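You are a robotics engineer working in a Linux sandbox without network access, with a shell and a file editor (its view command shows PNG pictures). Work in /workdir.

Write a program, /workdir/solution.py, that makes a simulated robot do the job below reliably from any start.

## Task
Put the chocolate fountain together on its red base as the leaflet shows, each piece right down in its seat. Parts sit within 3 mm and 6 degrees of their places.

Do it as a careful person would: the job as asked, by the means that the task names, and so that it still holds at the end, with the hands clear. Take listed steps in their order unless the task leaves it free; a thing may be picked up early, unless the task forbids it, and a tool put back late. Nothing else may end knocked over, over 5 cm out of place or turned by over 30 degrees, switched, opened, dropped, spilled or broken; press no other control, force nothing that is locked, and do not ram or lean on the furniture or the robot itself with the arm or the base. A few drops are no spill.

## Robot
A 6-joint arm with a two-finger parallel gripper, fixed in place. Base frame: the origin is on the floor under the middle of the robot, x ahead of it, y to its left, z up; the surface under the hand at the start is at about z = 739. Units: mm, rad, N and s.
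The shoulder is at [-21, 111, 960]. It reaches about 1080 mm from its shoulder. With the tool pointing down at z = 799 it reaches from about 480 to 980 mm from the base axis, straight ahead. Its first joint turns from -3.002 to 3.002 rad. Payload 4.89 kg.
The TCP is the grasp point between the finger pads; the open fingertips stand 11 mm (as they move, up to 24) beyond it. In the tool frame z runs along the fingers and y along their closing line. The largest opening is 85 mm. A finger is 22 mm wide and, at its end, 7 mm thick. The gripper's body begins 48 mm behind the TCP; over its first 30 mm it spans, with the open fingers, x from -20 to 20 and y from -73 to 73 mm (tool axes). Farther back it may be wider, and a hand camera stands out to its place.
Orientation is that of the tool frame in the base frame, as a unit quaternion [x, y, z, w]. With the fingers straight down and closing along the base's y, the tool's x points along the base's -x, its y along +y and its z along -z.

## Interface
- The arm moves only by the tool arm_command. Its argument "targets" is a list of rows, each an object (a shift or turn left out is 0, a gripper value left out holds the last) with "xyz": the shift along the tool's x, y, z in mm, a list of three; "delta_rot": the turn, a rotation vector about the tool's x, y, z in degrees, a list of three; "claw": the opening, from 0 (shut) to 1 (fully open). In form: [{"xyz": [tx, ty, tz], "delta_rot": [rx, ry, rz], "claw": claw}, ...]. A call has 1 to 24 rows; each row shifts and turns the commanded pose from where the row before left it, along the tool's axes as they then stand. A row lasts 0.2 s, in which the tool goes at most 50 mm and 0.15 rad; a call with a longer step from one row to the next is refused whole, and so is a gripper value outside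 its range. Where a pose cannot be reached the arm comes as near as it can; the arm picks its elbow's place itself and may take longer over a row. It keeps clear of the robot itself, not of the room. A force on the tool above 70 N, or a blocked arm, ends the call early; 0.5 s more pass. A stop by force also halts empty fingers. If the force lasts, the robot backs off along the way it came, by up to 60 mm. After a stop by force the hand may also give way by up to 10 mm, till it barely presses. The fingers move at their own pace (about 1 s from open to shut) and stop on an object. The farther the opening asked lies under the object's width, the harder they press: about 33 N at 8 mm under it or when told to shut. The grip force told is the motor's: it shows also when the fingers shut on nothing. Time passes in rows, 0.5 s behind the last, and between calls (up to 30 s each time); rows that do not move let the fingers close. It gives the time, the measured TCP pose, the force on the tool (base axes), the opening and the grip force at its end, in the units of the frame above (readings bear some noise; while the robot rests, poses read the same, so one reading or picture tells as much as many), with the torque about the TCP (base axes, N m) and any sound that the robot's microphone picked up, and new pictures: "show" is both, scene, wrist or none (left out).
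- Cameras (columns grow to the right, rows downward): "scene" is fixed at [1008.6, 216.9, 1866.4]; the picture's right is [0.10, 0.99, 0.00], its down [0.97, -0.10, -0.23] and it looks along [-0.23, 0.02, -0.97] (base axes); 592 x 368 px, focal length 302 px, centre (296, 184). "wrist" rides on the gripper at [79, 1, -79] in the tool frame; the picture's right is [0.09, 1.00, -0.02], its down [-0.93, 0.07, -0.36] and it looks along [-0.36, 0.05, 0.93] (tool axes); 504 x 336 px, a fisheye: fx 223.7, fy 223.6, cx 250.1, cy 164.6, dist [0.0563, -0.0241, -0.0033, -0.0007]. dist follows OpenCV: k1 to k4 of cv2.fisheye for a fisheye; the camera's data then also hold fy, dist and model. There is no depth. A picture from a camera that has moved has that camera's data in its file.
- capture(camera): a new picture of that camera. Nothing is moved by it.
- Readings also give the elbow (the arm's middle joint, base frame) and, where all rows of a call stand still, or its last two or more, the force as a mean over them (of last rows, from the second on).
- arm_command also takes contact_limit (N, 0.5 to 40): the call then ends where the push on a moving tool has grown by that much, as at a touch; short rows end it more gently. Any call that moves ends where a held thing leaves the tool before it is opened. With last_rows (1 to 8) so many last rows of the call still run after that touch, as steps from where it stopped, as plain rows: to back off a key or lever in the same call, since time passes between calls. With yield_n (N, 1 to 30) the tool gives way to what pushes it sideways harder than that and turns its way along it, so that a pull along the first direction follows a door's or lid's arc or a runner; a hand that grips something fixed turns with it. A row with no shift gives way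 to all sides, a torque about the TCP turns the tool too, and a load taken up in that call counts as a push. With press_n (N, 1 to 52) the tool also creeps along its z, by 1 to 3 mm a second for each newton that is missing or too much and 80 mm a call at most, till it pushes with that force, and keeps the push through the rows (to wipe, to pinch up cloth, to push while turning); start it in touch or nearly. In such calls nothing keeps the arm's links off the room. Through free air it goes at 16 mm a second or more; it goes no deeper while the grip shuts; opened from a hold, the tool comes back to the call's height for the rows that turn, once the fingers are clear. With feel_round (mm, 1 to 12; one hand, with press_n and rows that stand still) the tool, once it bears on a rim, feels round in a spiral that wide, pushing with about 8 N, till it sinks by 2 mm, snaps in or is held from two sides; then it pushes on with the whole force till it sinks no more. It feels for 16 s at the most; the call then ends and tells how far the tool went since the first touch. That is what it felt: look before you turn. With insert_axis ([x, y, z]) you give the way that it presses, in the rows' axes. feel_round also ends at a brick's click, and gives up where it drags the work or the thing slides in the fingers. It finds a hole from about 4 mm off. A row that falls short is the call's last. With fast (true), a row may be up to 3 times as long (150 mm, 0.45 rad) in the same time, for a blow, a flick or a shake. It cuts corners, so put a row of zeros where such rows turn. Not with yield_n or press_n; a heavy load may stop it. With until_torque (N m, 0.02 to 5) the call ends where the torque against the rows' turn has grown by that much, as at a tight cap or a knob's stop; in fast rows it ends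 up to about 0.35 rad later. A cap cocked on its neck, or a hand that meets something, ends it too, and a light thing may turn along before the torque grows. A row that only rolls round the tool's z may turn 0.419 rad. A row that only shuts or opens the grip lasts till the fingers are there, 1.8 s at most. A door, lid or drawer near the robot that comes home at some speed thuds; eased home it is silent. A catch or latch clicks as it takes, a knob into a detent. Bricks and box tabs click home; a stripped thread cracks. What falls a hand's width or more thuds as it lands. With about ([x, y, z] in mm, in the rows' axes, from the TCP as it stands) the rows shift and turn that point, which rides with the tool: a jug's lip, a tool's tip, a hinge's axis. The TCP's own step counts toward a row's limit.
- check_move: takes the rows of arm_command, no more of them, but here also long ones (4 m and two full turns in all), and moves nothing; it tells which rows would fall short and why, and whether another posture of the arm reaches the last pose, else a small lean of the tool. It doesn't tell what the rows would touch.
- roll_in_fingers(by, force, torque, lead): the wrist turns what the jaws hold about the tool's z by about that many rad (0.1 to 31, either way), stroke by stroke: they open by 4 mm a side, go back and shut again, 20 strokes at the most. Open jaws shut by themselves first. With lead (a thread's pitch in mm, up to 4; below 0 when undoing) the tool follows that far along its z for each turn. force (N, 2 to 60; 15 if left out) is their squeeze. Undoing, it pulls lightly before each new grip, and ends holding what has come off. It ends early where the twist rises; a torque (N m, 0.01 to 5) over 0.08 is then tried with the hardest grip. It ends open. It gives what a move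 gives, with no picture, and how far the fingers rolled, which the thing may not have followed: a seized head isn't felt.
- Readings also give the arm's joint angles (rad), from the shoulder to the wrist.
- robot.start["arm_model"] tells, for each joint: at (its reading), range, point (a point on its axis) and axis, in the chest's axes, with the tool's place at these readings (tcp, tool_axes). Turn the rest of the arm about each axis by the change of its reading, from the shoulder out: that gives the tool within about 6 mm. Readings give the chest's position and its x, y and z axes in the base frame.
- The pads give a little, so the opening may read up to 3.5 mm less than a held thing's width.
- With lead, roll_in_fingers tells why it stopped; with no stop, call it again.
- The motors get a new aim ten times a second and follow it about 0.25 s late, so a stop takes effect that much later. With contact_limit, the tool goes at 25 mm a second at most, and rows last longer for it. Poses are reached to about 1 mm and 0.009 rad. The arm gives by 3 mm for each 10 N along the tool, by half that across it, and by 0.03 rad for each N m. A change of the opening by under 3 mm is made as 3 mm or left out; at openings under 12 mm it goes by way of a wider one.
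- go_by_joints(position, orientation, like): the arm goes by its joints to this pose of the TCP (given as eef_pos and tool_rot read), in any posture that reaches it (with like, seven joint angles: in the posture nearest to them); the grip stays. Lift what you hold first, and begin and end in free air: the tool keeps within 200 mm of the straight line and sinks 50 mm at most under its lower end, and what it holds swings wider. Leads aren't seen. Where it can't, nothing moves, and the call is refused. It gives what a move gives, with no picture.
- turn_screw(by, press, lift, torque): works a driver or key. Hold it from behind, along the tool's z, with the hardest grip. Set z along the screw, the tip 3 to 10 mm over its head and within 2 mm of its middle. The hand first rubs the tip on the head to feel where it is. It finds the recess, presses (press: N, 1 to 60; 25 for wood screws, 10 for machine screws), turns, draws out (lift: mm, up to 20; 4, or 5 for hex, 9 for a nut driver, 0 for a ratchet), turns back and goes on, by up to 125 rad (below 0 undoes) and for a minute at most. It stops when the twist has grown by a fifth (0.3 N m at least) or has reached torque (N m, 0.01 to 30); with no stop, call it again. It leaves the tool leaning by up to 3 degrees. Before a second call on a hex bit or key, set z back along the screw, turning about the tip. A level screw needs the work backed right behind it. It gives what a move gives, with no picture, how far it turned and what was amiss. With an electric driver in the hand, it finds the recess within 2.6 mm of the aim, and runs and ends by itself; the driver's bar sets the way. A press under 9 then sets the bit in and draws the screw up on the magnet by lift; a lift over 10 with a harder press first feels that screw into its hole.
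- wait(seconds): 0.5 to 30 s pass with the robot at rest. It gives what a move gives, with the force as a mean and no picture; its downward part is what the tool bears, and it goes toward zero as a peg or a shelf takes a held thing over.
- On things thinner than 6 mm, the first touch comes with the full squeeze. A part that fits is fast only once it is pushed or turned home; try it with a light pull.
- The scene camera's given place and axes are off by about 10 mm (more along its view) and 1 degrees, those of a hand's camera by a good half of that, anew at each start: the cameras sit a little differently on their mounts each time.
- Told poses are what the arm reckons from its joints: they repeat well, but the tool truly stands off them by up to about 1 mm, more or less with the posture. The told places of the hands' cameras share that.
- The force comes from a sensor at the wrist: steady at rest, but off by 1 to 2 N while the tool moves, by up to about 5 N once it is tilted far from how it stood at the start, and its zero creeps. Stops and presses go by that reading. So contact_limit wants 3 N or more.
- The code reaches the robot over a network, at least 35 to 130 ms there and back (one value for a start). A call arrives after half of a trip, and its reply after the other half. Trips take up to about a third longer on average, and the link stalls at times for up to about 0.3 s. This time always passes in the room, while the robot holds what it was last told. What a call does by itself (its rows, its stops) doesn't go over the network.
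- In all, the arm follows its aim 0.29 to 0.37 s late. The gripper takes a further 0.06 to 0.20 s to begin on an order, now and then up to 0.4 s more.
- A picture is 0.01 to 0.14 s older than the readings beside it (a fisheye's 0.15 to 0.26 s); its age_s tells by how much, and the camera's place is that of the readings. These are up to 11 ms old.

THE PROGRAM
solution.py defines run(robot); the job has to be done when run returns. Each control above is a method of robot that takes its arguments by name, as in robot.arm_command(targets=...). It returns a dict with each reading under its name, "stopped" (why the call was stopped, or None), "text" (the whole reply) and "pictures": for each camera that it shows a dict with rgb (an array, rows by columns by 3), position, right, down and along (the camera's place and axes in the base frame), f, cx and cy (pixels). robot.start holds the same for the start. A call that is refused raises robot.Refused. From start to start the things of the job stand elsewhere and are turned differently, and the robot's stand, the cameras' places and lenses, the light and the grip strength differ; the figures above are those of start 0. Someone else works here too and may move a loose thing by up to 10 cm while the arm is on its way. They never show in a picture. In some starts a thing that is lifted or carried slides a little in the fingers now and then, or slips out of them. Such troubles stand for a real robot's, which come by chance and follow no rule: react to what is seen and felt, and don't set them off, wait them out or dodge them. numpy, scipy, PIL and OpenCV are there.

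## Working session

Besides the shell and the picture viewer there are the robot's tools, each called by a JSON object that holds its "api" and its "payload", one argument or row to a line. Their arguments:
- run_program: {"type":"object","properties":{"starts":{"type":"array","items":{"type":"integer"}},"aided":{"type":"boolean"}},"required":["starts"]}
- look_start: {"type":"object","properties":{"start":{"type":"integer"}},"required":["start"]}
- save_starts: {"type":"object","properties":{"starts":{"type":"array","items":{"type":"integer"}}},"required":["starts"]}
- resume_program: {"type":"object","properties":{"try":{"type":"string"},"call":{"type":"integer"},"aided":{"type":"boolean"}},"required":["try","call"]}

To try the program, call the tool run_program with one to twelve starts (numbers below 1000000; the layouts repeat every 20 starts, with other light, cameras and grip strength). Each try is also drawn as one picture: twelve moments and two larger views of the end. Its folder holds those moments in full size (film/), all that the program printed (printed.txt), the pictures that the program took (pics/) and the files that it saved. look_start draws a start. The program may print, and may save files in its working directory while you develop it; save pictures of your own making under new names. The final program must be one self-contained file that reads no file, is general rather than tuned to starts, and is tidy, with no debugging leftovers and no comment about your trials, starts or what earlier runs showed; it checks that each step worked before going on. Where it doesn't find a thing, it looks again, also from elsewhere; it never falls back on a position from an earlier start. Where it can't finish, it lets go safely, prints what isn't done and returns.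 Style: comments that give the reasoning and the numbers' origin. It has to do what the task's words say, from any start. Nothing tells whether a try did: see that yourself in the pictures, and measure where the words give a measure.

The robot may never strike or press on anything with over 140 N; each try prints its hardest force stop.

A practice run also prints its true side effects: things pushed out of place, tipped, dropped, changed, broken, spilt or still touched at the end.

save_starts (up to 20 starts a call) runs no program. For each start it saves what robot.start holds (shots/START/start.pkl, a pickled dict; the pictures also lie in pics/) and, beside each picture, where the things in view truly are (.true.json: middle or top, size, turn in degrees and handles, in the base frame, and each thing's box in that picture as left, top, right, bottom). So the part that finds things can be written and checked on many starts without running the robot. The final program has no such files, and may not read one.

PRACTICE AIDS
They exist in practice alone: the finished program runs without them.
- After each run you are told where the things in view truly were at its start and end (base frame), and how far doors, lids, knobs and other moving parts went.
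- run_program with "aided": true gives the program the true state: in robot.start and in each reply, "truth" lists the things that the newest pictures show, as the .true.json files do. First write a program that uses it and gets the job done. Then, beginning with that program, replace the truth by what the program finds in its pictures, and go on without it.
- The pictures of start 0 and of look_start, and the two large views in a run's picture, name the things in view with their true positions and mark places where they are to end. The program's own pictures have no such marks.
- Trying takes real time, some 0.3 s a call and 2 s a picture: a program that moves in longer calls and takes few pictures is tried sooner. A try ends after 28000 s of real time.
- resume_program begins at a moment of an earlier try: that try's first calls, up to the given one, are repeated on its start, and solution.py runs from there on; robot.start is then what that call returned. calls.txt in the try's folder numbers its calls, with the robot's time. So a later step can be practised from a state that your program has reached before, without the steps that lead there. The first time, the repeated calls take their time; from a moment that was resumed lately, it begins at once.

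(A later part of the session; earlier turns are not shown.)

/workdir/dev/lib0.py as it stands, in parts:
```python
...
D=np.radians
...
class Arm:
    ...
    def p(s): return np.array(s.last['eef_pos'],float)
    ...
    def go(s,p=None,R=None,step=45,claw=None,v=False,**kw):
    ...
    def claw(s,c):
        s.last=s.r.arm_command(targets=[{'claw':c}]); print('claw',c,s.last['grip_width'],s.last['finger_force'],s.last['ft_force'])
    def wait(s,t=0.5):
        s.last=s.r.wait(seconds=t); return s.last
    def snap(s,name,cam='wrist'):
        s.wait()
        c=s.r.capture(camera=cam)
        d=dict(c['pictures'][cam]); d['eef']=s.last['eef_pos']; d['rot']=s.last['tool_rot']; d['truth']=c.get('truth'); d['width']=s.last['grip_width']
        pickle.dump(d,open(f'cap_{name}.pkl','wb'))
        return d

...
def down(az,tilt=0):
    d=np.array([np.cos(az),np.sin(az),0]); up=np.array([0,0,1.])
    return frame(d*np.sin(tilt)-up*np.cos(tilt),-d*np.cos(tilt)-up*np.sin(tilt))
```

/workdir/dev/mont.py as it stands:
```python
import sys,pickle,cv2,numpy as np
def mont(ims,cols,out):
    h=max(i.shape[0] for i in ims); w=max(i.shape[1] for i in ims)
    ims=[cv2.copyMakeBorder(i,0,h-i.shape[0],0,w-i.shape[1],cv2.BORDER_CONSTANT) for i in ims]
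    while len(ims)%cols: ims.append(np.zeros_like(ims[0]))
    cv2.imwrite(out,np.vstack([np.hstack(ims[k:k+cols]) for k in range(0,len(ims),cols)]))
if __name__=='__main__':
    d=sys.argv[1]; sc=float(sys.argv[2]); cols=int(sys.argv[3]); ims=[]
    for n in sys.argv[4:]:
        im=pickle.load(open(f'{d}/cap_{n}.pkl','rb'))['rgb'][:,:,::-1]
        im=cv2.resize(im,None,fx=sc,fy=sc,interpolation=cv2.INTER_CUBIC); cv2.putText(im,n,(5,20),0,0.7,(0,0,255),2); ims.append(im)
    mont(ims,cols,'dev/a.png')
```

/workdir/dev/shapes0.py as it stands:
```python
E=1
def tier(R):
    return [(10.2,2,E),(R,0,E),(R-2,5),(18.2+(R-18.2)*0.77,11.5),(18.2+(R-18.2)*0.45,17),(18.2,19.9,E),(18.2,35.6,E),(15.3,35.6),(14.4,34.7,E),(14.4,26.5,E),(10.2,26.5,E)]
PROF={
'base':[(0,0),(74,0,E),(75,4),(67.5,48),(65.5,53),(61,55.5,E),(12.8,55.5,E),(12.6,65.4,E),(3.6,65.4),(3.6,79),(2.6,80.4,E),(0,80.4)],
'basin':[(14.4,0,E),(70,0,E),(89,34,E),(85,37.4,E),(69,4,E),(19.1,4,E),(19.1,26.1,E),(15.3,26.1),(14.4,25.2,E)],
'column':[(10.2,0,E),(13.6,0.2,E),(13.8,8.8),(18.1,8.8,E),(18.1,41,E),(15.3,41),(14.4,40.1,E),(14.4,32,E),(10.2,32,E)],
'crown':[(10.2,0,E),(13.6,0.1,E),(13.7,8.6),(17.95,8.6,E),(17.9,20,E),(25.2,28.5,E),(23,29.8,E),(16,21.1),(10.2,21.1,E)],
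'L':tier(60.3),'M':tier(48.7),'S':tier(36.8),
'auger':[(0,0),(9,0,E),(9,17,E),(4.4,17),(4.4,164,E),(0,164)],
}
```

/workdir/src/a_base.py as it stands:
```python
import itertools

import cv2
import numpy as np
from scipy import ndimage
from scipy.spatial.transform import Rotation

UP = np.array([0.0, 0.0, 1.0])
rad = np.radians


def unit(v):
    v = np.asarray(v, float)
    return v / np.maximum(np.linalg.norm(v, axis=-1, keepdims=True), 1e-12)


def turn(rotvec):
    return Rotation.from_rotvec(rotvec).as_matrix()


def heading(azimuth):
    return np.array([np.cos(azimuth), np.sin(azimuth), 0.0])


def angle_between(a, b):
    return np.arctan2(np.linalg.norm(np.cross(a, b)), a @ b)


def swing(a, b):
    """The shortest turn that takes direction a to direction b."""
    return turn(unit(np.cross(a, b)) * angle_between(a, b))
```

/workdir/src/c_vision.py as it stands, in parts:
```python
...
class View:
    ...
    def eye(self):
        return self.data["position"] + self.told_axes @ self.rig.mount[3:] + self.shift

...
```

View /workdir/dev/a.png

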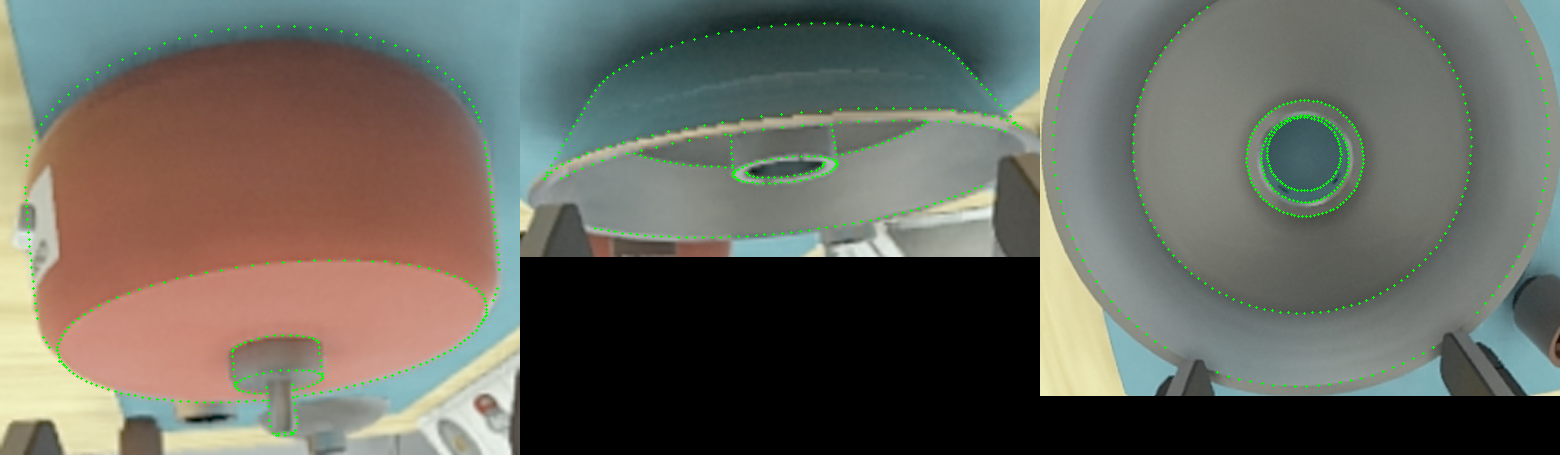

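```bash
cd /workdir; cat > dev/e3.py <<'EOF'
def run(robot):
    a=Arm(robot)
    def truth(n,near=None):
        T=robot.capture(camera='scene')['truth']
        c=[t for t in T if t['name']==n] or [t for t in robot.start['truth'] if t['name']==n]
        if near is not None: c.sort(key=lambda t:np.hypot(t['centre'][0]-near[0],t['centre'][1]-near[1]))
        return c[0]
    U=np.array([0,0,1.])
    B=np.array([735.95,-34.72,753.3])
    a.go([a.p[0],a.p[1],1090]); a.go([700,-100,1090])
    def job(name,nm,foot,az,th,gz,gh,seat,hover,op=0.72):
        t=truth(name,foot); print('==',nm,t['centre'],t['foot_top_z'])
        foot=np.array(foot,float)
        if np.hypot(*(foot[:2]-t['centre'][:2]))>2: foot=np.array([*t['centre'][:2],t['foot_top_z'][0]+0.3])
        R=down(D(az),D(th)); p=foot+U*gh-R[:,2]*gz
        a.go([p[0],p[1],1070],R,claw=op); a.go(p+U*60); a.go(p+U*50); a.snap(nm+'_pre'); a.go(p,R,step=10); a.go(p,R,v=True); a.snap(nm+'_at'); a.claw(0)
        a.go(p+U*30,R,step=10); a.go([p[0],p[1],1070],R)
        R=down(0,D(th)); q=B+U*(seat+gh)-R[:,2]*gz
        a.go([q[0],q[1],1070],R); h=q+U*(hover-seat); a.go(h+U*10,R); a.go(h,R); a.snap(nm+'_hover'); print('weight',a.last['mean force'],a.last['torque'],a.p-h)
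        if hover-seat>30:
            a.go(q+U*20,R,step=4,contact_limit=5,v=True); a.snap(nm+'_low')
        a.go(q-U*3,R,step=1.2,contact_limit=5,v=True); a.wait(); print('seat',a.p-q,a.last['mean force'],a.last['torque'])
        a.claw(op); a.snap(nm+'_done')
        a.go(a.p-R[:,2]*50,R); a.snap(nm+'_back'); a.go([a.p[0],a.p[1],1070],R)
        for t in robot.capture(camera='scene')['truth']:
            if np.hypot(t['centre'][0]-B[0],t['centre'][1]-B[1])<60 and 'size' in t and t['name'] in(name,'fountain auger'): print('   ',t['name'],t['centre'],t['foot_top_z'],t['tilt'])
    job('fountain basin','basin',(612.6,-318.6,753.3),0,0,11,20,55.5,90)
    job('fountain auger','auger',(578.9,24.5,753.3),0,0,0,135,65.4,90,0.5)
    job('column piece','c1',(694.7,-200.9,753.3),-60,42,11,30,72.8,240)
    job('large fountain tier','L',(697.25,352.8,753.3),80,42,11,38.5,105,240)
    job('column piece','c2',(850.2,303.8,753.3),25,42,11,30,131,240)
    job('medium fountain tier','M',(778.6,155.1,753.3),20,42,11,38.5,163,240)
    job('column piece','c3',(803,-229,742.3),0,42,11,30,190,240)
    job('small fountain tier','S',(576.1,-148.8,753.3),0,0,11,34.5,222,245)
    job('fountain crown','crown',(799,-316.7,742.3),0,0,11,28,248,270,0.9)
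EOF
cat dev/lib0.py dev/e3.py > solution.py
```

```text
(no output)
```

{"api": "run_program", "payload": {
  "starts": [13],
  "aided": true
}}

```text
start 13: the program ran to its end; ended at 318 s after 398 calls; force stops 0; side effects: cf column0 on the floor; cf tier1 on the floor; picture: runs/007_start13/film.png
truly, at the start (base frame, mm): fountain motor base middle [736.0, -35.0, 794.0], turned 83.0 degrees; fountain basin middle [613.0, -319.0, 772.0], turned -40.0 degrees; fountain auger middle [579.0, 25.0, 836.0], turned 50.0 degrees; column piece middle [695.0, -201.0, 774.0], turned 118.0 degrees; large fountain tier middle [697.0, 353.0, 771.0], turned -63.0 degrees; column piece middle [850.0, 304.0, 774.0], turned 117.0 degrees; medium fountain tier middle [779.0, 155.0, 771.0], turned -1.0 degrees; column piece middle [803.0, -229.0, 763.0], turned 115.0 degrees; small fountain tier middle [576.0, -149.0, 771.0], turned -127.0 degrees; fountain crown middle [799.0, -317.0, 757.0], turned 135.0 degrees; chocolate fountain leaflet middle [457.0, 319.0, 875.0], turned 81.0 degrees; teal parts board middle [677.0, -13.0, 755.0], turned 80.0 degrees
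truly, at the end (base frame, mm): fountain motor base middle [736.0, -35.0, 794.0], turned 83.0 degrees; fountain basin middle [813.0, -85.0, 819.0], turned -61.0 degrees; fountain auger middle [835.0, -97.0, 815.0], turned 63.0 degrees; large fountain tier middle [924.0, -87.0, 781.0], turned -44.0 degrees; column piece middle [932.0, -57.0, 765.0], turned 34.0 degrees; column piece middle [728.0, 92.0, 772.0], turned -174.0 degrees; small fountain tier middle [646.0, -71.0, 778.0], turned -59.0 degrees; fountain crown middle [604.0, -105.0, 772.0], turned 117.0 degrees; teal parts board middle [677.0, -13.0, 755.0], turned 80.0 degrees
, 835.0] [808.0, 863.0] 77
    column piece [734.0, -20.0, 937.0] [906.0, 968.0] 37
== M [779.0, 155.0, 771.0] [753.0, 789.0]
go [771.7 152.6 800. ] err [-0.38  0.42  0.83] [-0.04  0.38 -0.14] F [0.8, -1.2, 0.9] w 61.5 t 194.2
claw 0 36.0 37.1 [0.3, -0.9, 1.1]
weight [0.75, -1.31, -0.44] [0.14, 0.1, 0.07] [ 0.61043667  0.52       -0.27459308]
STOP stopped in row 12: the force on the tool changed by as much as was asked; the commanded pose now lies on the row's line, as far along as the tool got [ 728.2  -33.9 1003.4] [0.9, -1.6, 1.2]
STOP stopped in row 4: the force on the tool changed by as much as was asked; the commanded pose now lies on the row's line, as far along as the tool got [ 728.   -33.8 1003.2] [1.1, -1.8, 1.2]
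seat [-0.48956333  1.02       40.22540692] [0.99, -1.56, 0.84] [0.2, 0.07, 0.09]
claw 0.72 61.2 0.2 [1.0, -1.8, 0.2]
== c3 [803.0, -229.0, 763.0] [742.0, 783.0]
go [ 795.6 -229.   780.5] err [ 0.26 -0.2   0.13] [-0.43  0.06 -0.16] F [0.7, -2.8, 0.9] w 61.2 t 227.5
claw 0 36.5 36.4 [0.8, -2.0, 0.9]
go [ 795.6 -229.  1070. ] err [-1.94 -0.7   0.1 ] [ 0.09 -0.2   0.4 ] F [1.2, -1.5, -0.3] w 36.5 t 233.6
weight [0.98, -1.44, 0.14] [0.15, 0.13, 0.07] [-0.28956333  0.12       -0.07459308]
go [ 728.6  -34.7 1001.5] err [ 0.01 -0.08 -0.57] [ 0.19 -0.2  -0.17] F [1.4, -1.4, -0.1] w 36.5 t 240.7
go [728.6 -34.7 978.5] err [ 0.51  0.02 -0.67] [ 0.19 -0.2  -0.17] F [1.5, -1.4, -0.4] w 36.5 t 246.3
seat [ 0.61043667  0.02       -3.67459308] [1.33, -1.67, -0.06] [0.18, 0.14, 0.12]
claw 0.72 61.2 0.1 [0.9, -1.7, 0.1]
    column piece [738.0, -20.0, 842.0] [811.0, 872.0] 32
== S [576.0, -149.0, 771.0] [753.0, 789.0]
go [ 576.1 -148.8  798.8] err [ 0.2  0.3 -0.2] [-0.34  0.    0.23] F [0.4, 0.1, -0.1] w 61.2 t 261.8
claw 0 36.5 37.0 [0.2, 0.1, 0.0]
weight [0.47, 0.35, -0.53] [-0.03, 0.12, 0.0] [0.55 0.12 0.6 ]
go [ 736.   -34.7 1017.8] err [ 0.15 -0.08 -1.5 ] [0.34 0.11 0.  ] F [0.7, -0.4, -1.0] w 36.5 t 278.5
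seat [ 0.15 -0.08 -4.4 ] [0.63, -0.43, -0.8] [0.08, 0.08, 0.01]
claw 0.72 61.2 0.0 [0.7, -0.3, -0.6]
== crown [799.0, -317.0, 757.0] [742.0, 772.0]
go [ 799.  -316.7  781.3] err [-0.1  0.3  0.1] [-0.46  0.    0.11] F [1.3, -0.4, -0.2] w 76.3 t 294.3
claw 0 48.7 36.4 [1.3, -0.1, -0.1]
weight [0.46, -0.5, -0.54] [0.05, 0.08, 0.01] [ 0.05 -0.18  0.5 ]
go [ 736.   -34.7 1037.3] err [ 0.25 -0.48 -0.6 ] [-0.11  0.23  0.  ] F [0.3, 0.2, -0.3] w 48.7 t 311.1
seat [ 0.25 -0.48 -3.5 ] [0.39, 0.12, -0.27] [-0.02, 0.07, 0.0]
claw 0.9 76.3 0.1 [0.2, 0.2, 0.1]
```

```bash
cd /workdir; cut -c1-150 runs/007_start13/printed.txt | grep -v '^go' | head -60
```

```text
== basin [613.0, -319.0, 772.0] [753.0, 791.0]
claw 0 37.7 35.9 [-0.1, 0.0, 0.2]
weight [0.63, 0.05, -1.13] [-0.03, 0.08, 0.02] [ 0.45 -0.08 -0.1 ]
STOP stopped in row 19: the force on the tool changed by as much as was asked; the commanded pose now lies on the row's line, as far along as the tool
seat [ 0.15 -0.48  0.8 ] [0.55, 0.04, 0.51] [0.09, 0.09, 0.01]
claw 0.72 61.2 0.0 [1.0, 0.2, 0.4]
    fountain basin [736.0, -35.0, 828.0] [810.0, 847.0] 0
== auger [579.0, 25.0, 836.0] [753.0, 918.0]
claw 0 18.0 36.7 [0.5, -0.3, -0.2]
weight [0.57, -0.13, 0.16] [0.01, 0.1, 0.01] [0.05 1.02 0.  ]
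STOP stopped in row 24: the force on the tool changed by as much as was asked; the commanded pose now lies on the row's line, as far along as the tool
seat [ 0.35  0.62 -0.6 ] [0.55, -0.3, 0.41] [0.03, 0.07, 0.01]
claw 0.5 42.3 0.1 [0.6, -0.2, 0.2]
    fountain auger [736.0, -34.0, 901.0] [819.0, 984.0] 0
== c1 [695.0, -201.0, 774.0] [753.0, 795.0]
claw 0 36.5 36.5 [1.1, -3.1, 2.2]
weight [0.4, -1.68, 0.62] [0.19, 0.13, 0.13] [ 0.31043667 -0.28        0.22540692]
STOP stopped in row 8: the force on the tool changed by as much as was asked; the commanded pose now lies on the row's line, as far along as the tool 
STOP stopped in row 7: the force on the tool changed by as much as was asked; the commanded pose now lies on the row's line, as far along as the tool 
seat [-0.18956333  0.32       43.92540692] [0.74, -0.92, 0.89] [0.2, 0.13, 0.13]
claw 0.72 61.2 0.1 [0.9, -1.2, 1.1]
    fountain auger [742.0, -55.0, 867.0] [807.0, 928.0] 52
    column piece [722.0, -32.0, 887.0] [858.0, 915.0] 32
== L [697.0, 353.0, 771.0] [753.0, 789.0]
claw 0 36.0 35.5 [0.1, 1.0, 2.0]
weight [1.24, -1.5, -0.05] [0.15, 0.2, 0.08] [ 0.31043667  0.32       -0.07459308]
STOP stopped in row 24: the force on the tool changed by as much as was asked; the commanded pose now lies on the row's line, as far along as the tool
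STOP stopped in row 11: the force on the tool changed by as much as was asked; the commanded pose now lies on the row's line, as far along as the tool
seat [-1.38956333  0.62       40.82540692] [0.96, -1.09, 0.02] [0.16, 0.07, 0.12]
claw 0.72 61.2 0.0 [0.8, -1.5, 0.2]
    fountain auger [726.0, -56.0, 867.0] [807.0, 928.0] 52
    large fountain tier [732.0, -35.0, 906.0] [863.0, 949.0] 19
== c2 [851.0, 304.0, 774.0] [753.0, 795.0]
claw 0 36.5 36.4 [0.4, -0.8, 1.4]
weight [1.1, -1.38, 0.73] [0.15, 0.22, 0.08] [-0.18956333 -0.28       -0.27459308]
STOP stopped in row 20: the force on the tool changed by as much as was asked; the commanded pose now lies on the row's line, as far along as the tool
STOP stopped in row 4: the force on the tool changed by as much as was asked; the commanded pose now lies on the row's line, as far along as the tool 
seat [-2.89563330e-01  2.00000000e-02  4.38254069e+01] [1.01, -1.42, 1.26] [0.2, 0.08, 0.13]
claw 0.72 61.5 0.1 [0.8, -1.8, 0.2]
    fountain auger [726.0, -57.0, 868.0] [807.0, 929.0] 52
    column piece [710.0, -84.0, 835.0] [808.0, 863.0] 77
    column piece [734.0, -20.0, 937.0] [906.0, 968.0] 37
== M [779.0, 155.0, 771.0] [753.0, 789.0]
claw 0 36.0 37.1 [0.3, -0.9, 1.1]
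weight [0.75, -1.31, -0.44] [0.14, 0.1, 0.07] [ 0.61043667  0.52       -0.27459308]
STOP stopped in row 12: the force on the tool changed by as much as was asked; the commanded pose now lies on the row's line, as far along as the tool
STOP stopped in row 4: the force on the tool changed by as much as was asked; the commanded pose now lies on the row's line, as far along as the tool 
seat [-0.48956333  1.02       40.22540692] [0.99, -1.56, 0.84] [0.2, 0.07, 0.09]
claw 0.72 61.2 0.2 [1.0, -1.8, 0.2]
== c3 [803.0, -229.0, 763.0] [742.0, 783.0]
claw 0 36.5 36.4 [0.8, -2.0, 0.9]
weight [0.98, -1.44, 0.14] [0.15, 0.13, 0.07] [-0.28956333  0.12       -0.07459308]
seat [ 0.61043667  0.02       -3.67459308] [1.33, -1.67, -0.06] [0.18, 0.14, 0.12]
claw 0.72 61.2 0.1 [0.9, -1.7, 0.1]
    column piece [738.0, -20.0, 842.0] [811.0, 872.0] 32
== S [576.0, -149.0, 771.0] [753.0, 789.0]
claw 0 36.5 37.0 [0.2, 0.1, 0.0]
weight [0.47, 0.35, -0.53] [-0.03, 0.12, 0.0] [0.55 0.12 0.6 ]
seat [ 0.15 -0.08 -4.4 ] [0.63, -0.43, -0.8] [0.08, 0.08, 0.01]
claw 0.72 61.2 0.0 [0.7, -0.3, -0.6]
```

```bash
cd /workdir; python3 dev/mont.py runs/007_start13 1.1 3 basin_hover auger_pre auger_hover c1_at c1_hover c1_low c1_done c1_back L_hover
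```

```text
(no output)
```

View /workdir/dev/a.png

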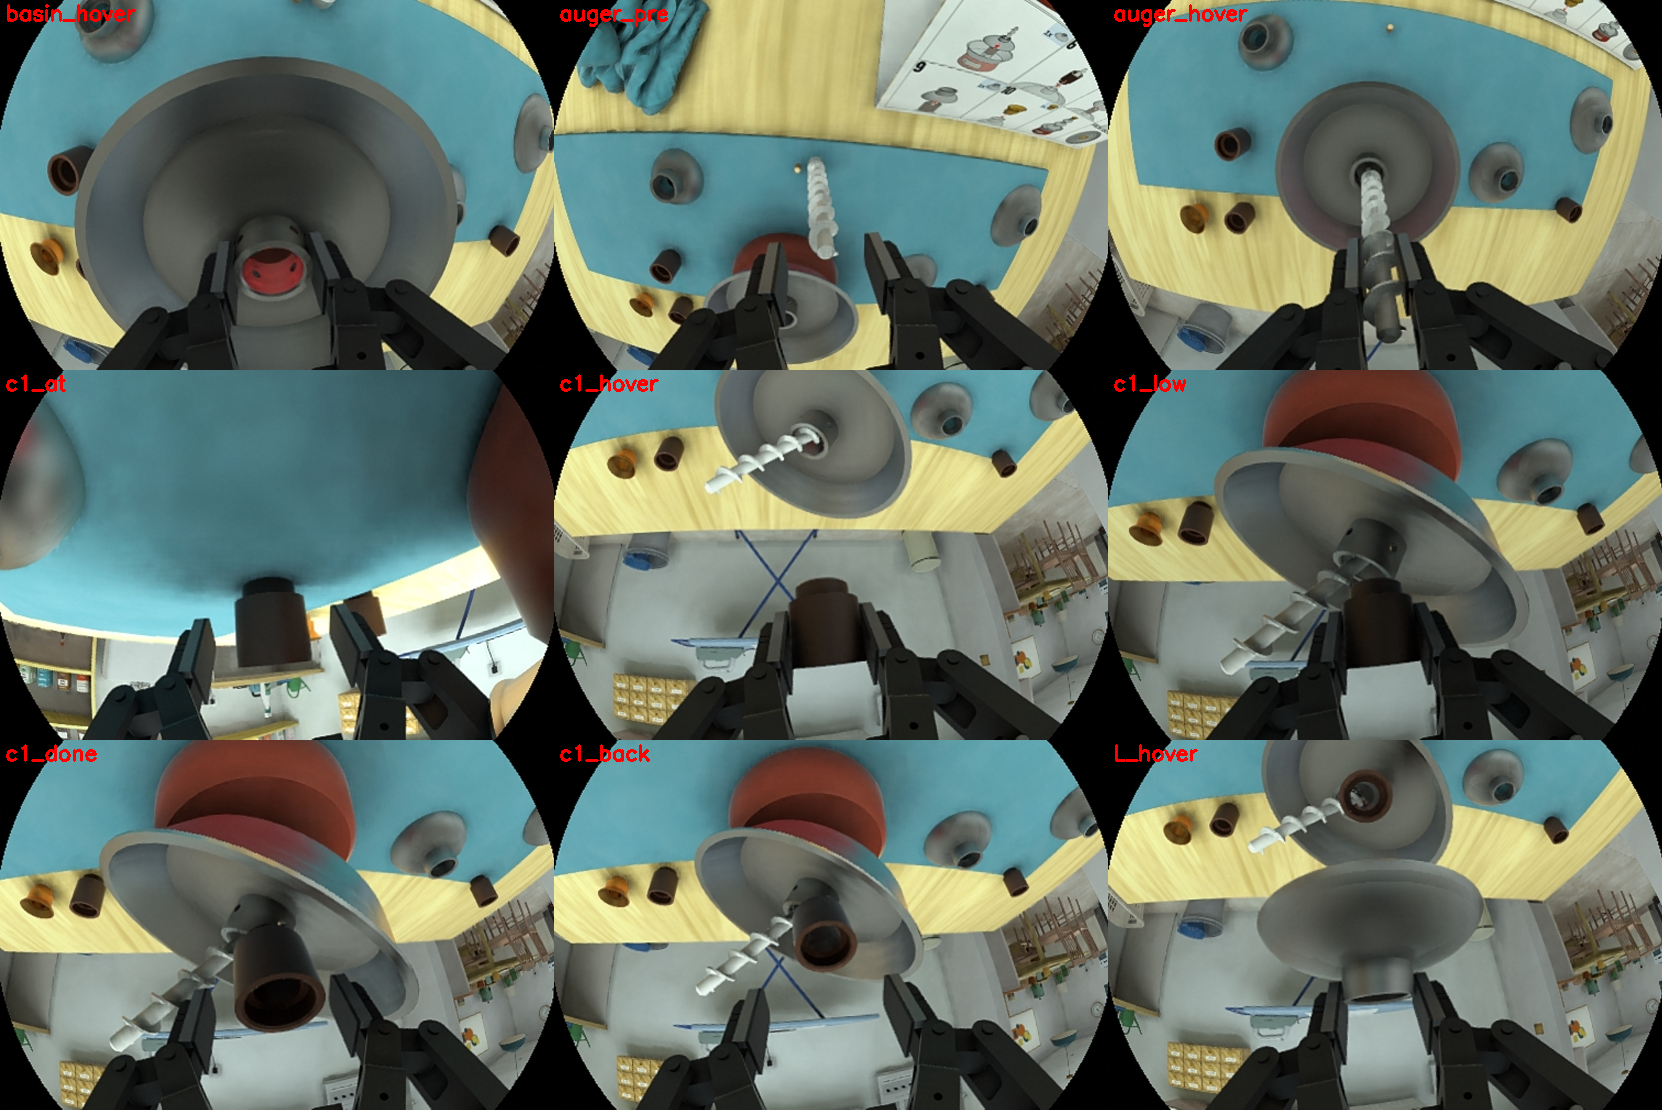

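```bash
cd /workdir
cat > dev/e4.py <<'EOF'
def run(robot):
    a=Arm(robot)
    pickle.dump(robot.start,open('start.pkl','wb'))
    B=np.array([t for t in robot.start['truth'] if t['name']=='fountain motor base'][0]['centre'])
    phi=np.arctan2(B[1],B[0]); H=lambda az:np.array([np.cos(az),np.sin(az),0]); U=np.array([0,0,1.])
    B[2]=0
    a.go([a.p[0],a.p[1],1090])
    for k,d in enumerate((24,0,-24)):
        a.go(H(phi+D(d))*760+U*1090,down(phi+D(d),D(-8))); a.snap(f's{k}')
    for k,(az,th,back,side,z) in enumerate([(-100,0,-40,60,990),(-50,42,60,0,1000),(0,42,40,0,1000),(0,0,20,-70,990),(100,0,-60,0,990),(70,35,50,40,1000)]):
        az=phi+D(az)
        if a.go(B-H(az)*back+H(az+np.pi/2)*side+U*z,down(az,D(th))): a.snap(f'c{k}')
    if abs(B[0]-736)<1 and abs(B[1]+35)<1:
        R=down(phi,D(42)); p=B+U*1080
        a.go(p,R); cmd=a.p.copy()
        def rel(d,n=1):
            nonlocal cmd
            d=np.array(d,float); cmd=cmd+d
            a.last=robot.arm_command(targets=[{'xyz':(a.R.T@d/n).tolist()}]*n); e=a.p-cmd; a.wait(1)
            print(d,n,e.round(1),(a.p-cmd).round(1),np.degrees(Rot.from_matrix(a.R@R.T).as_rotvec()).round(2))
        for i in range(3): rel([0,0,0])
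        for i in range(5): rel([0,0,-10],4)
        for ax in (0,1):
            for s in (1,1,1,1,-1,-1,-1,-1,-1,-1,1,1): rel(np.eye(3)[ax]*0.4*s)
        for i in range(3): rel([0,0,4],2); rel([0,0,-4],4)
EOF
cat dev/lib0.py dev/e4.py > solution.py
```

```text
(no output)
```

{"api": "run_program", "payload": {
  "starts": [13],
  "aided": true
}}

```text
start 13: the program ran to its end; ended at 134 s after 116 calls; force stops 0; side effects: none; picture: runs/008_start13/film.png
truly, at the start (base frame, mm): fountain motor base middle [736.0, -35.0, 794.0], turned 83.0 degrees; fountain basin middle [613.0, -319.0, 772.0], turned -40.0 degrees; fountain auger middle [579.0, 25.0, 836.0], turned 50.0 degrees; column piece middle [695.0, -201.0, 774.0], turned 118.0 degrees; large fountain tier middle [697.0, 353.0, 771.0], turned -63.0 degrees; column piece middle [850.0, 304.0, 774.0], turned 117.0 degrees; medium fountain tier middle [779.0, 155.0, 771.0], turned -1.0 degrees; column piece middle [803.0, -229.0, 763.0], turned 115.0 degrees; small fountain tier middle [576.0, -149.0, 771.0], turned -127.0 degrees; fountain crown middle [799.0, -317.0, 757.0], turned 135.0 degrees; chocolate fountain leaflet middle [457.0, 319.0, 875.0], turned 81.0 degrees; teal parts board middle [677.0, -13.0, 755.0], turned 80.0 degrees
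truly, at the end (base frame, mm): fountain motor base middle [736.0, -35.0, 794.0], turned 83.0 degrees; fountain basin middle [613.0, -319.0, 772.0], turned -40.0 degrees; fountain auger middle [579.0, 25.0, 836.0], turned 50.0 degrees; column piece middle [695.0, -201.0, 774.0], turned 118.0 degrees; large fountain tier middle [697.0, 353.0, 771.0], turned -63.0 degrees; column piece middle [850.0, 304.0, 774.0], turned 117.0 degrees; medium fountain tier middle [779.0, 155.0, 771.0], turned -1.0 degrees; column piece middle [803.0, -229.0, 763.0], turned 115.0 degrees; small fountain tier middle [576.0, -149.0, 771.0], turned -127.0 degrees; fountain crown middle [799.0, -317.0, 757.0], turned 135.0 degrees; teal parts board middle [677.0, -13.0, 755.0], turned 80.0 degrees
 -0.09]
[  0.   0. -10.] 4 [ 0.1 -0.1 -0.1] [ 0.1 -0.1  0. ] [ 0.35  0.16 -0.09]
[  0.   0. -10.] 4 [ 0.1  0.  -0.4] [ 0.1  0.  -0.3] [ 0.35  0.16 -0.09]
[  0.   0. -10.] 4 [ 0.1 -0.2 -0.1] [ 0.1 -0.2  0. ] [ 0.34  0.05 -0.09]
[  0.   0. -10.] 4 [ 0.  -0.1 -0.1] [ 0.  -0.1 -0.1] [ 0.35  0.16 -0.09]
[  0.   0. -10.] 4 [-0.1 -0.1 -0.8] [-0.2 -0.1 -0.8] [ 0.35  0.16 -0.09]
[0.4 0.  0. ] 1 [ 0.4  0.4 -1.2] [ 0.4  0.4 -1.1] [ 0.35  0.16 -0.09]
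[0.4 0.  0. ] 1 [ 0.   0.4 -1.1] [ 0.   0.4 -1.1] [ 0.35  0.16 -0.09]
[0.4 0.  0. ] 1 [ 0.1 -0.4 -0.8] [ 0.1 -0.4 -0.7] [ 0.35  0.16 -0.09]
[0.4 0.  0. ] 1 [ 0.2  0.1 -0.7] [ 0.2  0.  -0.7] [ 0.35  0.16 -0.09]
[-0.4 -0.  -0. ] 1 [ 0.6  0.  -0.7] [ 0.6  0.  -0.7] [ 0.35  0.16 -0.09]
[-0.4 -0.  -0. ] 1 [ 0.6 -0.6 -0.7] [ 0.6 -0.6 -0.7] [ 0.35  0.16 -0.09]
[-0.4 -0.  -0. ] 1 [ 0.4  0.2 -0.8] [ 0.5  0.2 -0.8] [ 0.35  0.16 -0.09]
[-0.4 -0.  -0. ] 1 [ 0.9  0.1 -0.8] [ 0.8  0.1 -0.8] [ 0.35  0.16 -0.09]
[-0.4 -0.  -0. ] 1 [ 0.3 -0.1 -0.6] [ 0.3 -0.1 -0.6] [ 0.35  0.16 -0.09]
[-0.4 -0.  -0. ] 1 [ 0.7 -0.1 -0.6] [ 0.7 -0.1 -0.6] [ 0.35  0.16 -0.09]
[0.4 0.  0. ] 1 [ 0.3 -0.1 -0.6] [ 0.3 -0.1 -0.6] [ 0.35  0.16 -0.09]
[0.4 0.  0. ] 1 [-0.1 -0.1 -0.6] [-0.1 -0.1 -0.6] [ 0.34  0.05 -0.09]
[0.  0.4 0. ] 1 [ 0.8  0.  -0.7] [ 0.8 -0.1 -0.6] [ 0.35  0.16 -0.09]
[0.  0.4 0. ] 1 [ 0.1  0.3 -0.8] [ 0.1  0.3 -0.8] [ 0.35  0.16 -0.09]
[0.  0.4 0. ] 1 [ 0.1 -0.1 -0.8] [ 0.1 -0.1 -0.8] [ 0.35  0.16 -0.09]
[0.  0.4 0. ] 1 [ 0.1 -0.5 -0.8] [ 0.1 -0.5 -0.8] [ 0.35  0.16 -0.09]
[-0.  -0.4 -0. ] 1 [ 0.1 -0.1 -0.8] [ 0.1 -0.1 -0.8] [ 0.35  0.16 -0.09]
[-0.  -0.4 -0. ] 1 [ 0.1  0.3 -0.8] [ 0.1  0.3 -0.8] [ 0.35  0.16 -0.09]
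[-0.  -0.4 -0. ] 1 [ 0.3  0.5 -0.7] [ 0.9  0.2 -0.7] [ 0.24  0.05 -0.13]
[-0.  -0.4 -0. ] 1 [ 0.9  0.6 -0.7] [ 0.9  0.6 -0.7] [ 0.35  0.16 -0.09]
[-0.  -0.4 -0. ] 1 [ 0.   0.3 -0.7] [ 0.   0.3 -0.7] [ 0.35  0.16 -0.09]
[-0.  -0.4 -0. ] 1 [ 0.3  0.2 -0.6] [ 0.4 -0.  -0.8] [ 0.24  0.05 -0.13]
[0.  0.4 0. ] 1 [ 0.4 -0.4 -0.8] [ 0.4 -0.4 -0.8] [ 0.35  0.16 -0.09]
[0.  0.4 0. ] 1 [-0.2  0.1 -0.9] [-0.2  0.  -1. ] [ 0.35  0.16 -0.09]
[0. 0. 4.] 2 [-0.3  0.1 -0.8] [-0.3  0.1 -0.8] [ 0.35  0.16 -0.09]
[ 0.  0. -4.] 4 [ 0.   0.  -0.6] [-0.1  0.  -0.6] [ 0.34  0.05 -0.09]
[0. 0. 4.] 2 [-0.2  0.1 -0.7] [-0.2  0.1 -0.7] [ 0.35  0.16 -0.09]
[ 0.  0. -4.] 4 [-0.1  0.  -1.1] [-0.1  0.  -1. ] [ 0.34  0.05 -0.09]
[0. 0. 4.] 2 [-0.1 -0.2 -1.3] [ 0.  -0.2 -1.3] [ 0.35  0.16 -0.09]
[ 0.  0. -4.] 4 [-0.3  0.5 -0.6] [-0.3  0.5 -0.6] [ 0.35  0.16 -0.09]
```

```bash
cd /workdir; head -14 runs/008_start13/printed.txt | cut -c1-200; python3 dev/mont.py runs/008_start13 1.0 3 s0 s1 s2 c0 c1 c2 c3 c4 c5
```

```text
[0. 0. 0.] 1 [-0.3 -0.2  0.4] [-0.2 -0.2  0.4] [ 0.35  0.16 -0.09]
[0. 0. 0.] 1 [-0.2 -0.2  0.4] [-0.2 -0.2  0.4] [ 0.35  0.16 -0.09]
[0. 0. 0.] 1 [-0.2 -0.2  0.4] [-0.2 -0.2  0.4] [ 0.35  0.16 -0.09]
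[  0.   0. -10.] 4 [ 0.1 -0.1 -0.1] [ 0.1 -0.1  0. ] [ 0.35  0.16 -0.09]
[  0.   0. -10.] 4 [ 0.1  0.  -0.4] [ 0.1  0.  -0.3] [ 0.35  0.16 -0.09]
[  0.   0. -10.] 4 [ 0.1 -0.2 -0.1] [ 0.1 -0.2  0. ] [ 0.34  0.05 -0.09]
[  0.   0. -10.] 4 [ 0.  -0.1 -0.1] [ 0.  -0.1 -0.1] [ 0.35  0.16 -0.09]
[  0.   0. -10.] 4 [-0.1 -0.1 -0.8] [-0.2 -0.1 -0.8] [ 0.35  0.16 -0.09]
[0.4 0.  0. ] 1 [ 0.4  0.4 -1.2] [ 0.4  0.4 -1.1] [ 0.35  0.16 -0.09]
[0.4 0.  0. ] 1 [ 0.   0.4 -1.1] [ 0.   0.4 -1.1] [ 0.35  0.16 -0.09]
[0.4 0.  0. ] 1 [ 0.1 -0.4 -0.8] [ 0.1 -0.4 -0.7] [ 0.35  0.16 -0.09]
[0.4 0.  0. ] 1 [ 0.2  0.1 -0.7] [ 0.2  0.  -0.7] [ 0.35  0.16 -0.09]
[-0.4 -0.  -0. ] 1 [ 0.6  0.  -0.7] [ 0.6  0.  -0.7] [ 0.35  0.16 -0.09]
[-0.4 -0.  -0. ] 1 [ 0.6 -0.6 -0.7] [ 0.6 -0.6 -0.7] [ 0.35  0.16 -0.09]
```

View /workdir/dev/a.png

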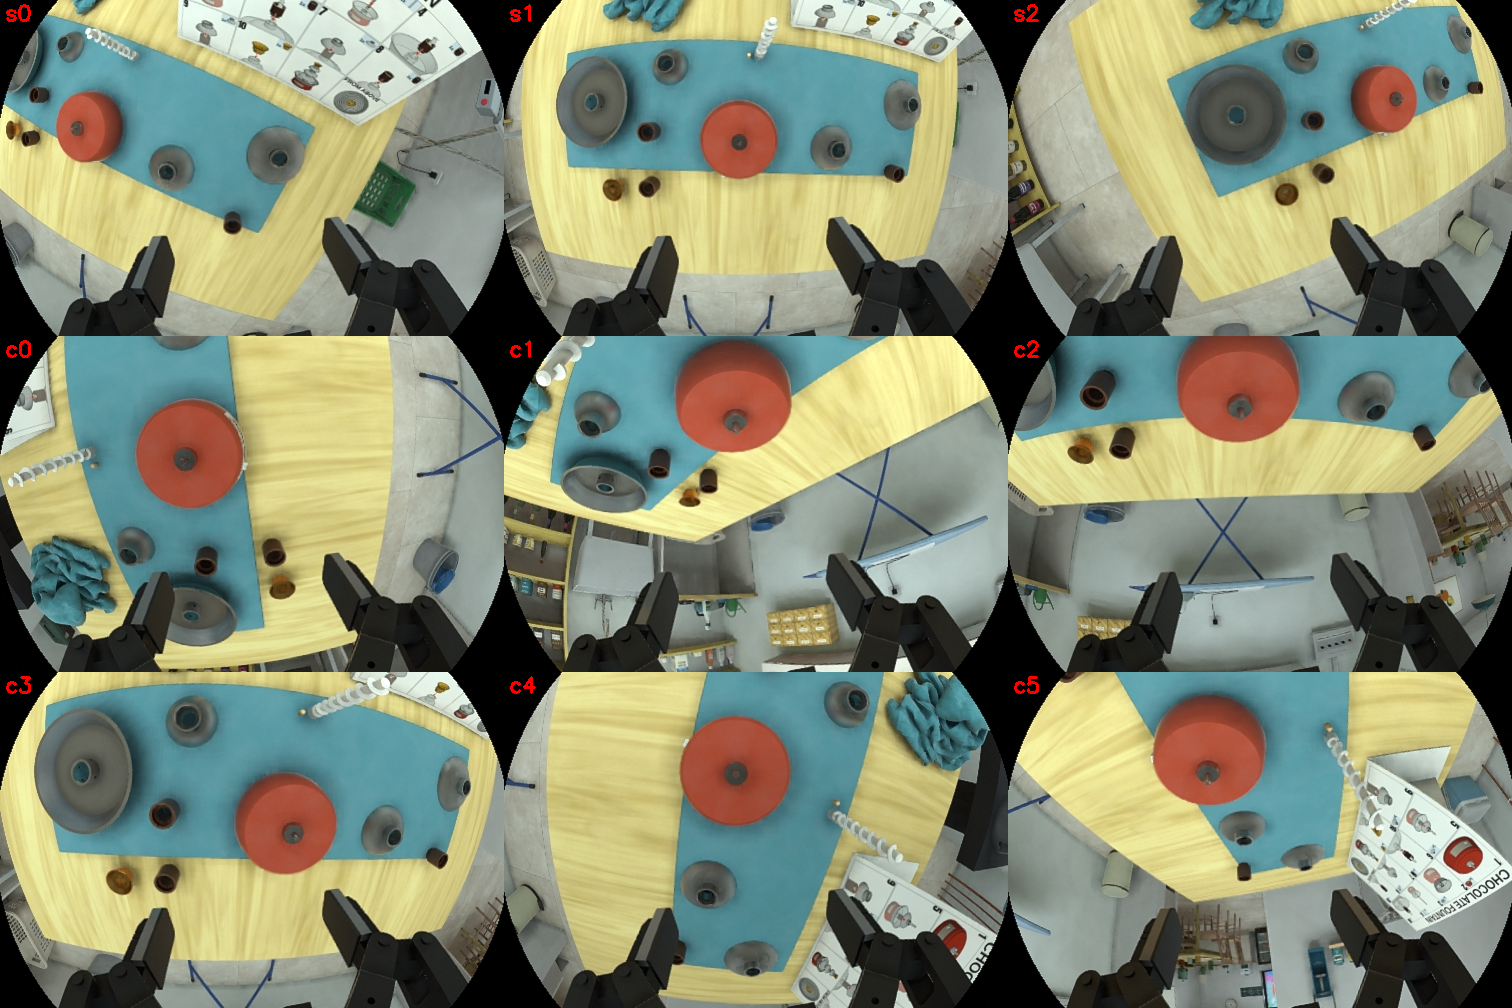

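```bash
cd /workdir
cat > dev/e4.py <<'EOF'
def run(robot):
    a=Arm(robot)
    pickle.dump(robot.start,open('start.pkl','wb'))
    B=np.array([t for t in robot.start['truth'] if t['name']=='fountain motor base'][0]['centre'])
    phi=np.arctan2(B[1],B[0]); H=lambda az:np.array([np.cos(az),np.sin(az),0]); U=np.array([0,0,1.])
    B[2]=0
    a.go([a.p[0],a.p[1],1090])
    for k,d in enumerate((24,0,-24)):
        a.go(H(phi+D(d))*730+U*1090,down(phi+D(d),D(-14))); a.snap(f's{k}')
    for k,(az,th,back,side,z) in enumerate([(70,35,90,30,990),(100,0,-20,40,990),(0,0,20,-70,990),(0,40,100,0,1000),(-50,35,80,0,1000),(-100,0,-20,-40,990)]):
        az=phi+D(az)
        if a.go(B-H(az)*back+H(az+np.pi/2)*side+U*z,down(az,D(th))): a.snap(f'c{k}')
EOF
cat dev/lib0.py dev/e4.py > solution.py
```

```text
(no output)
```

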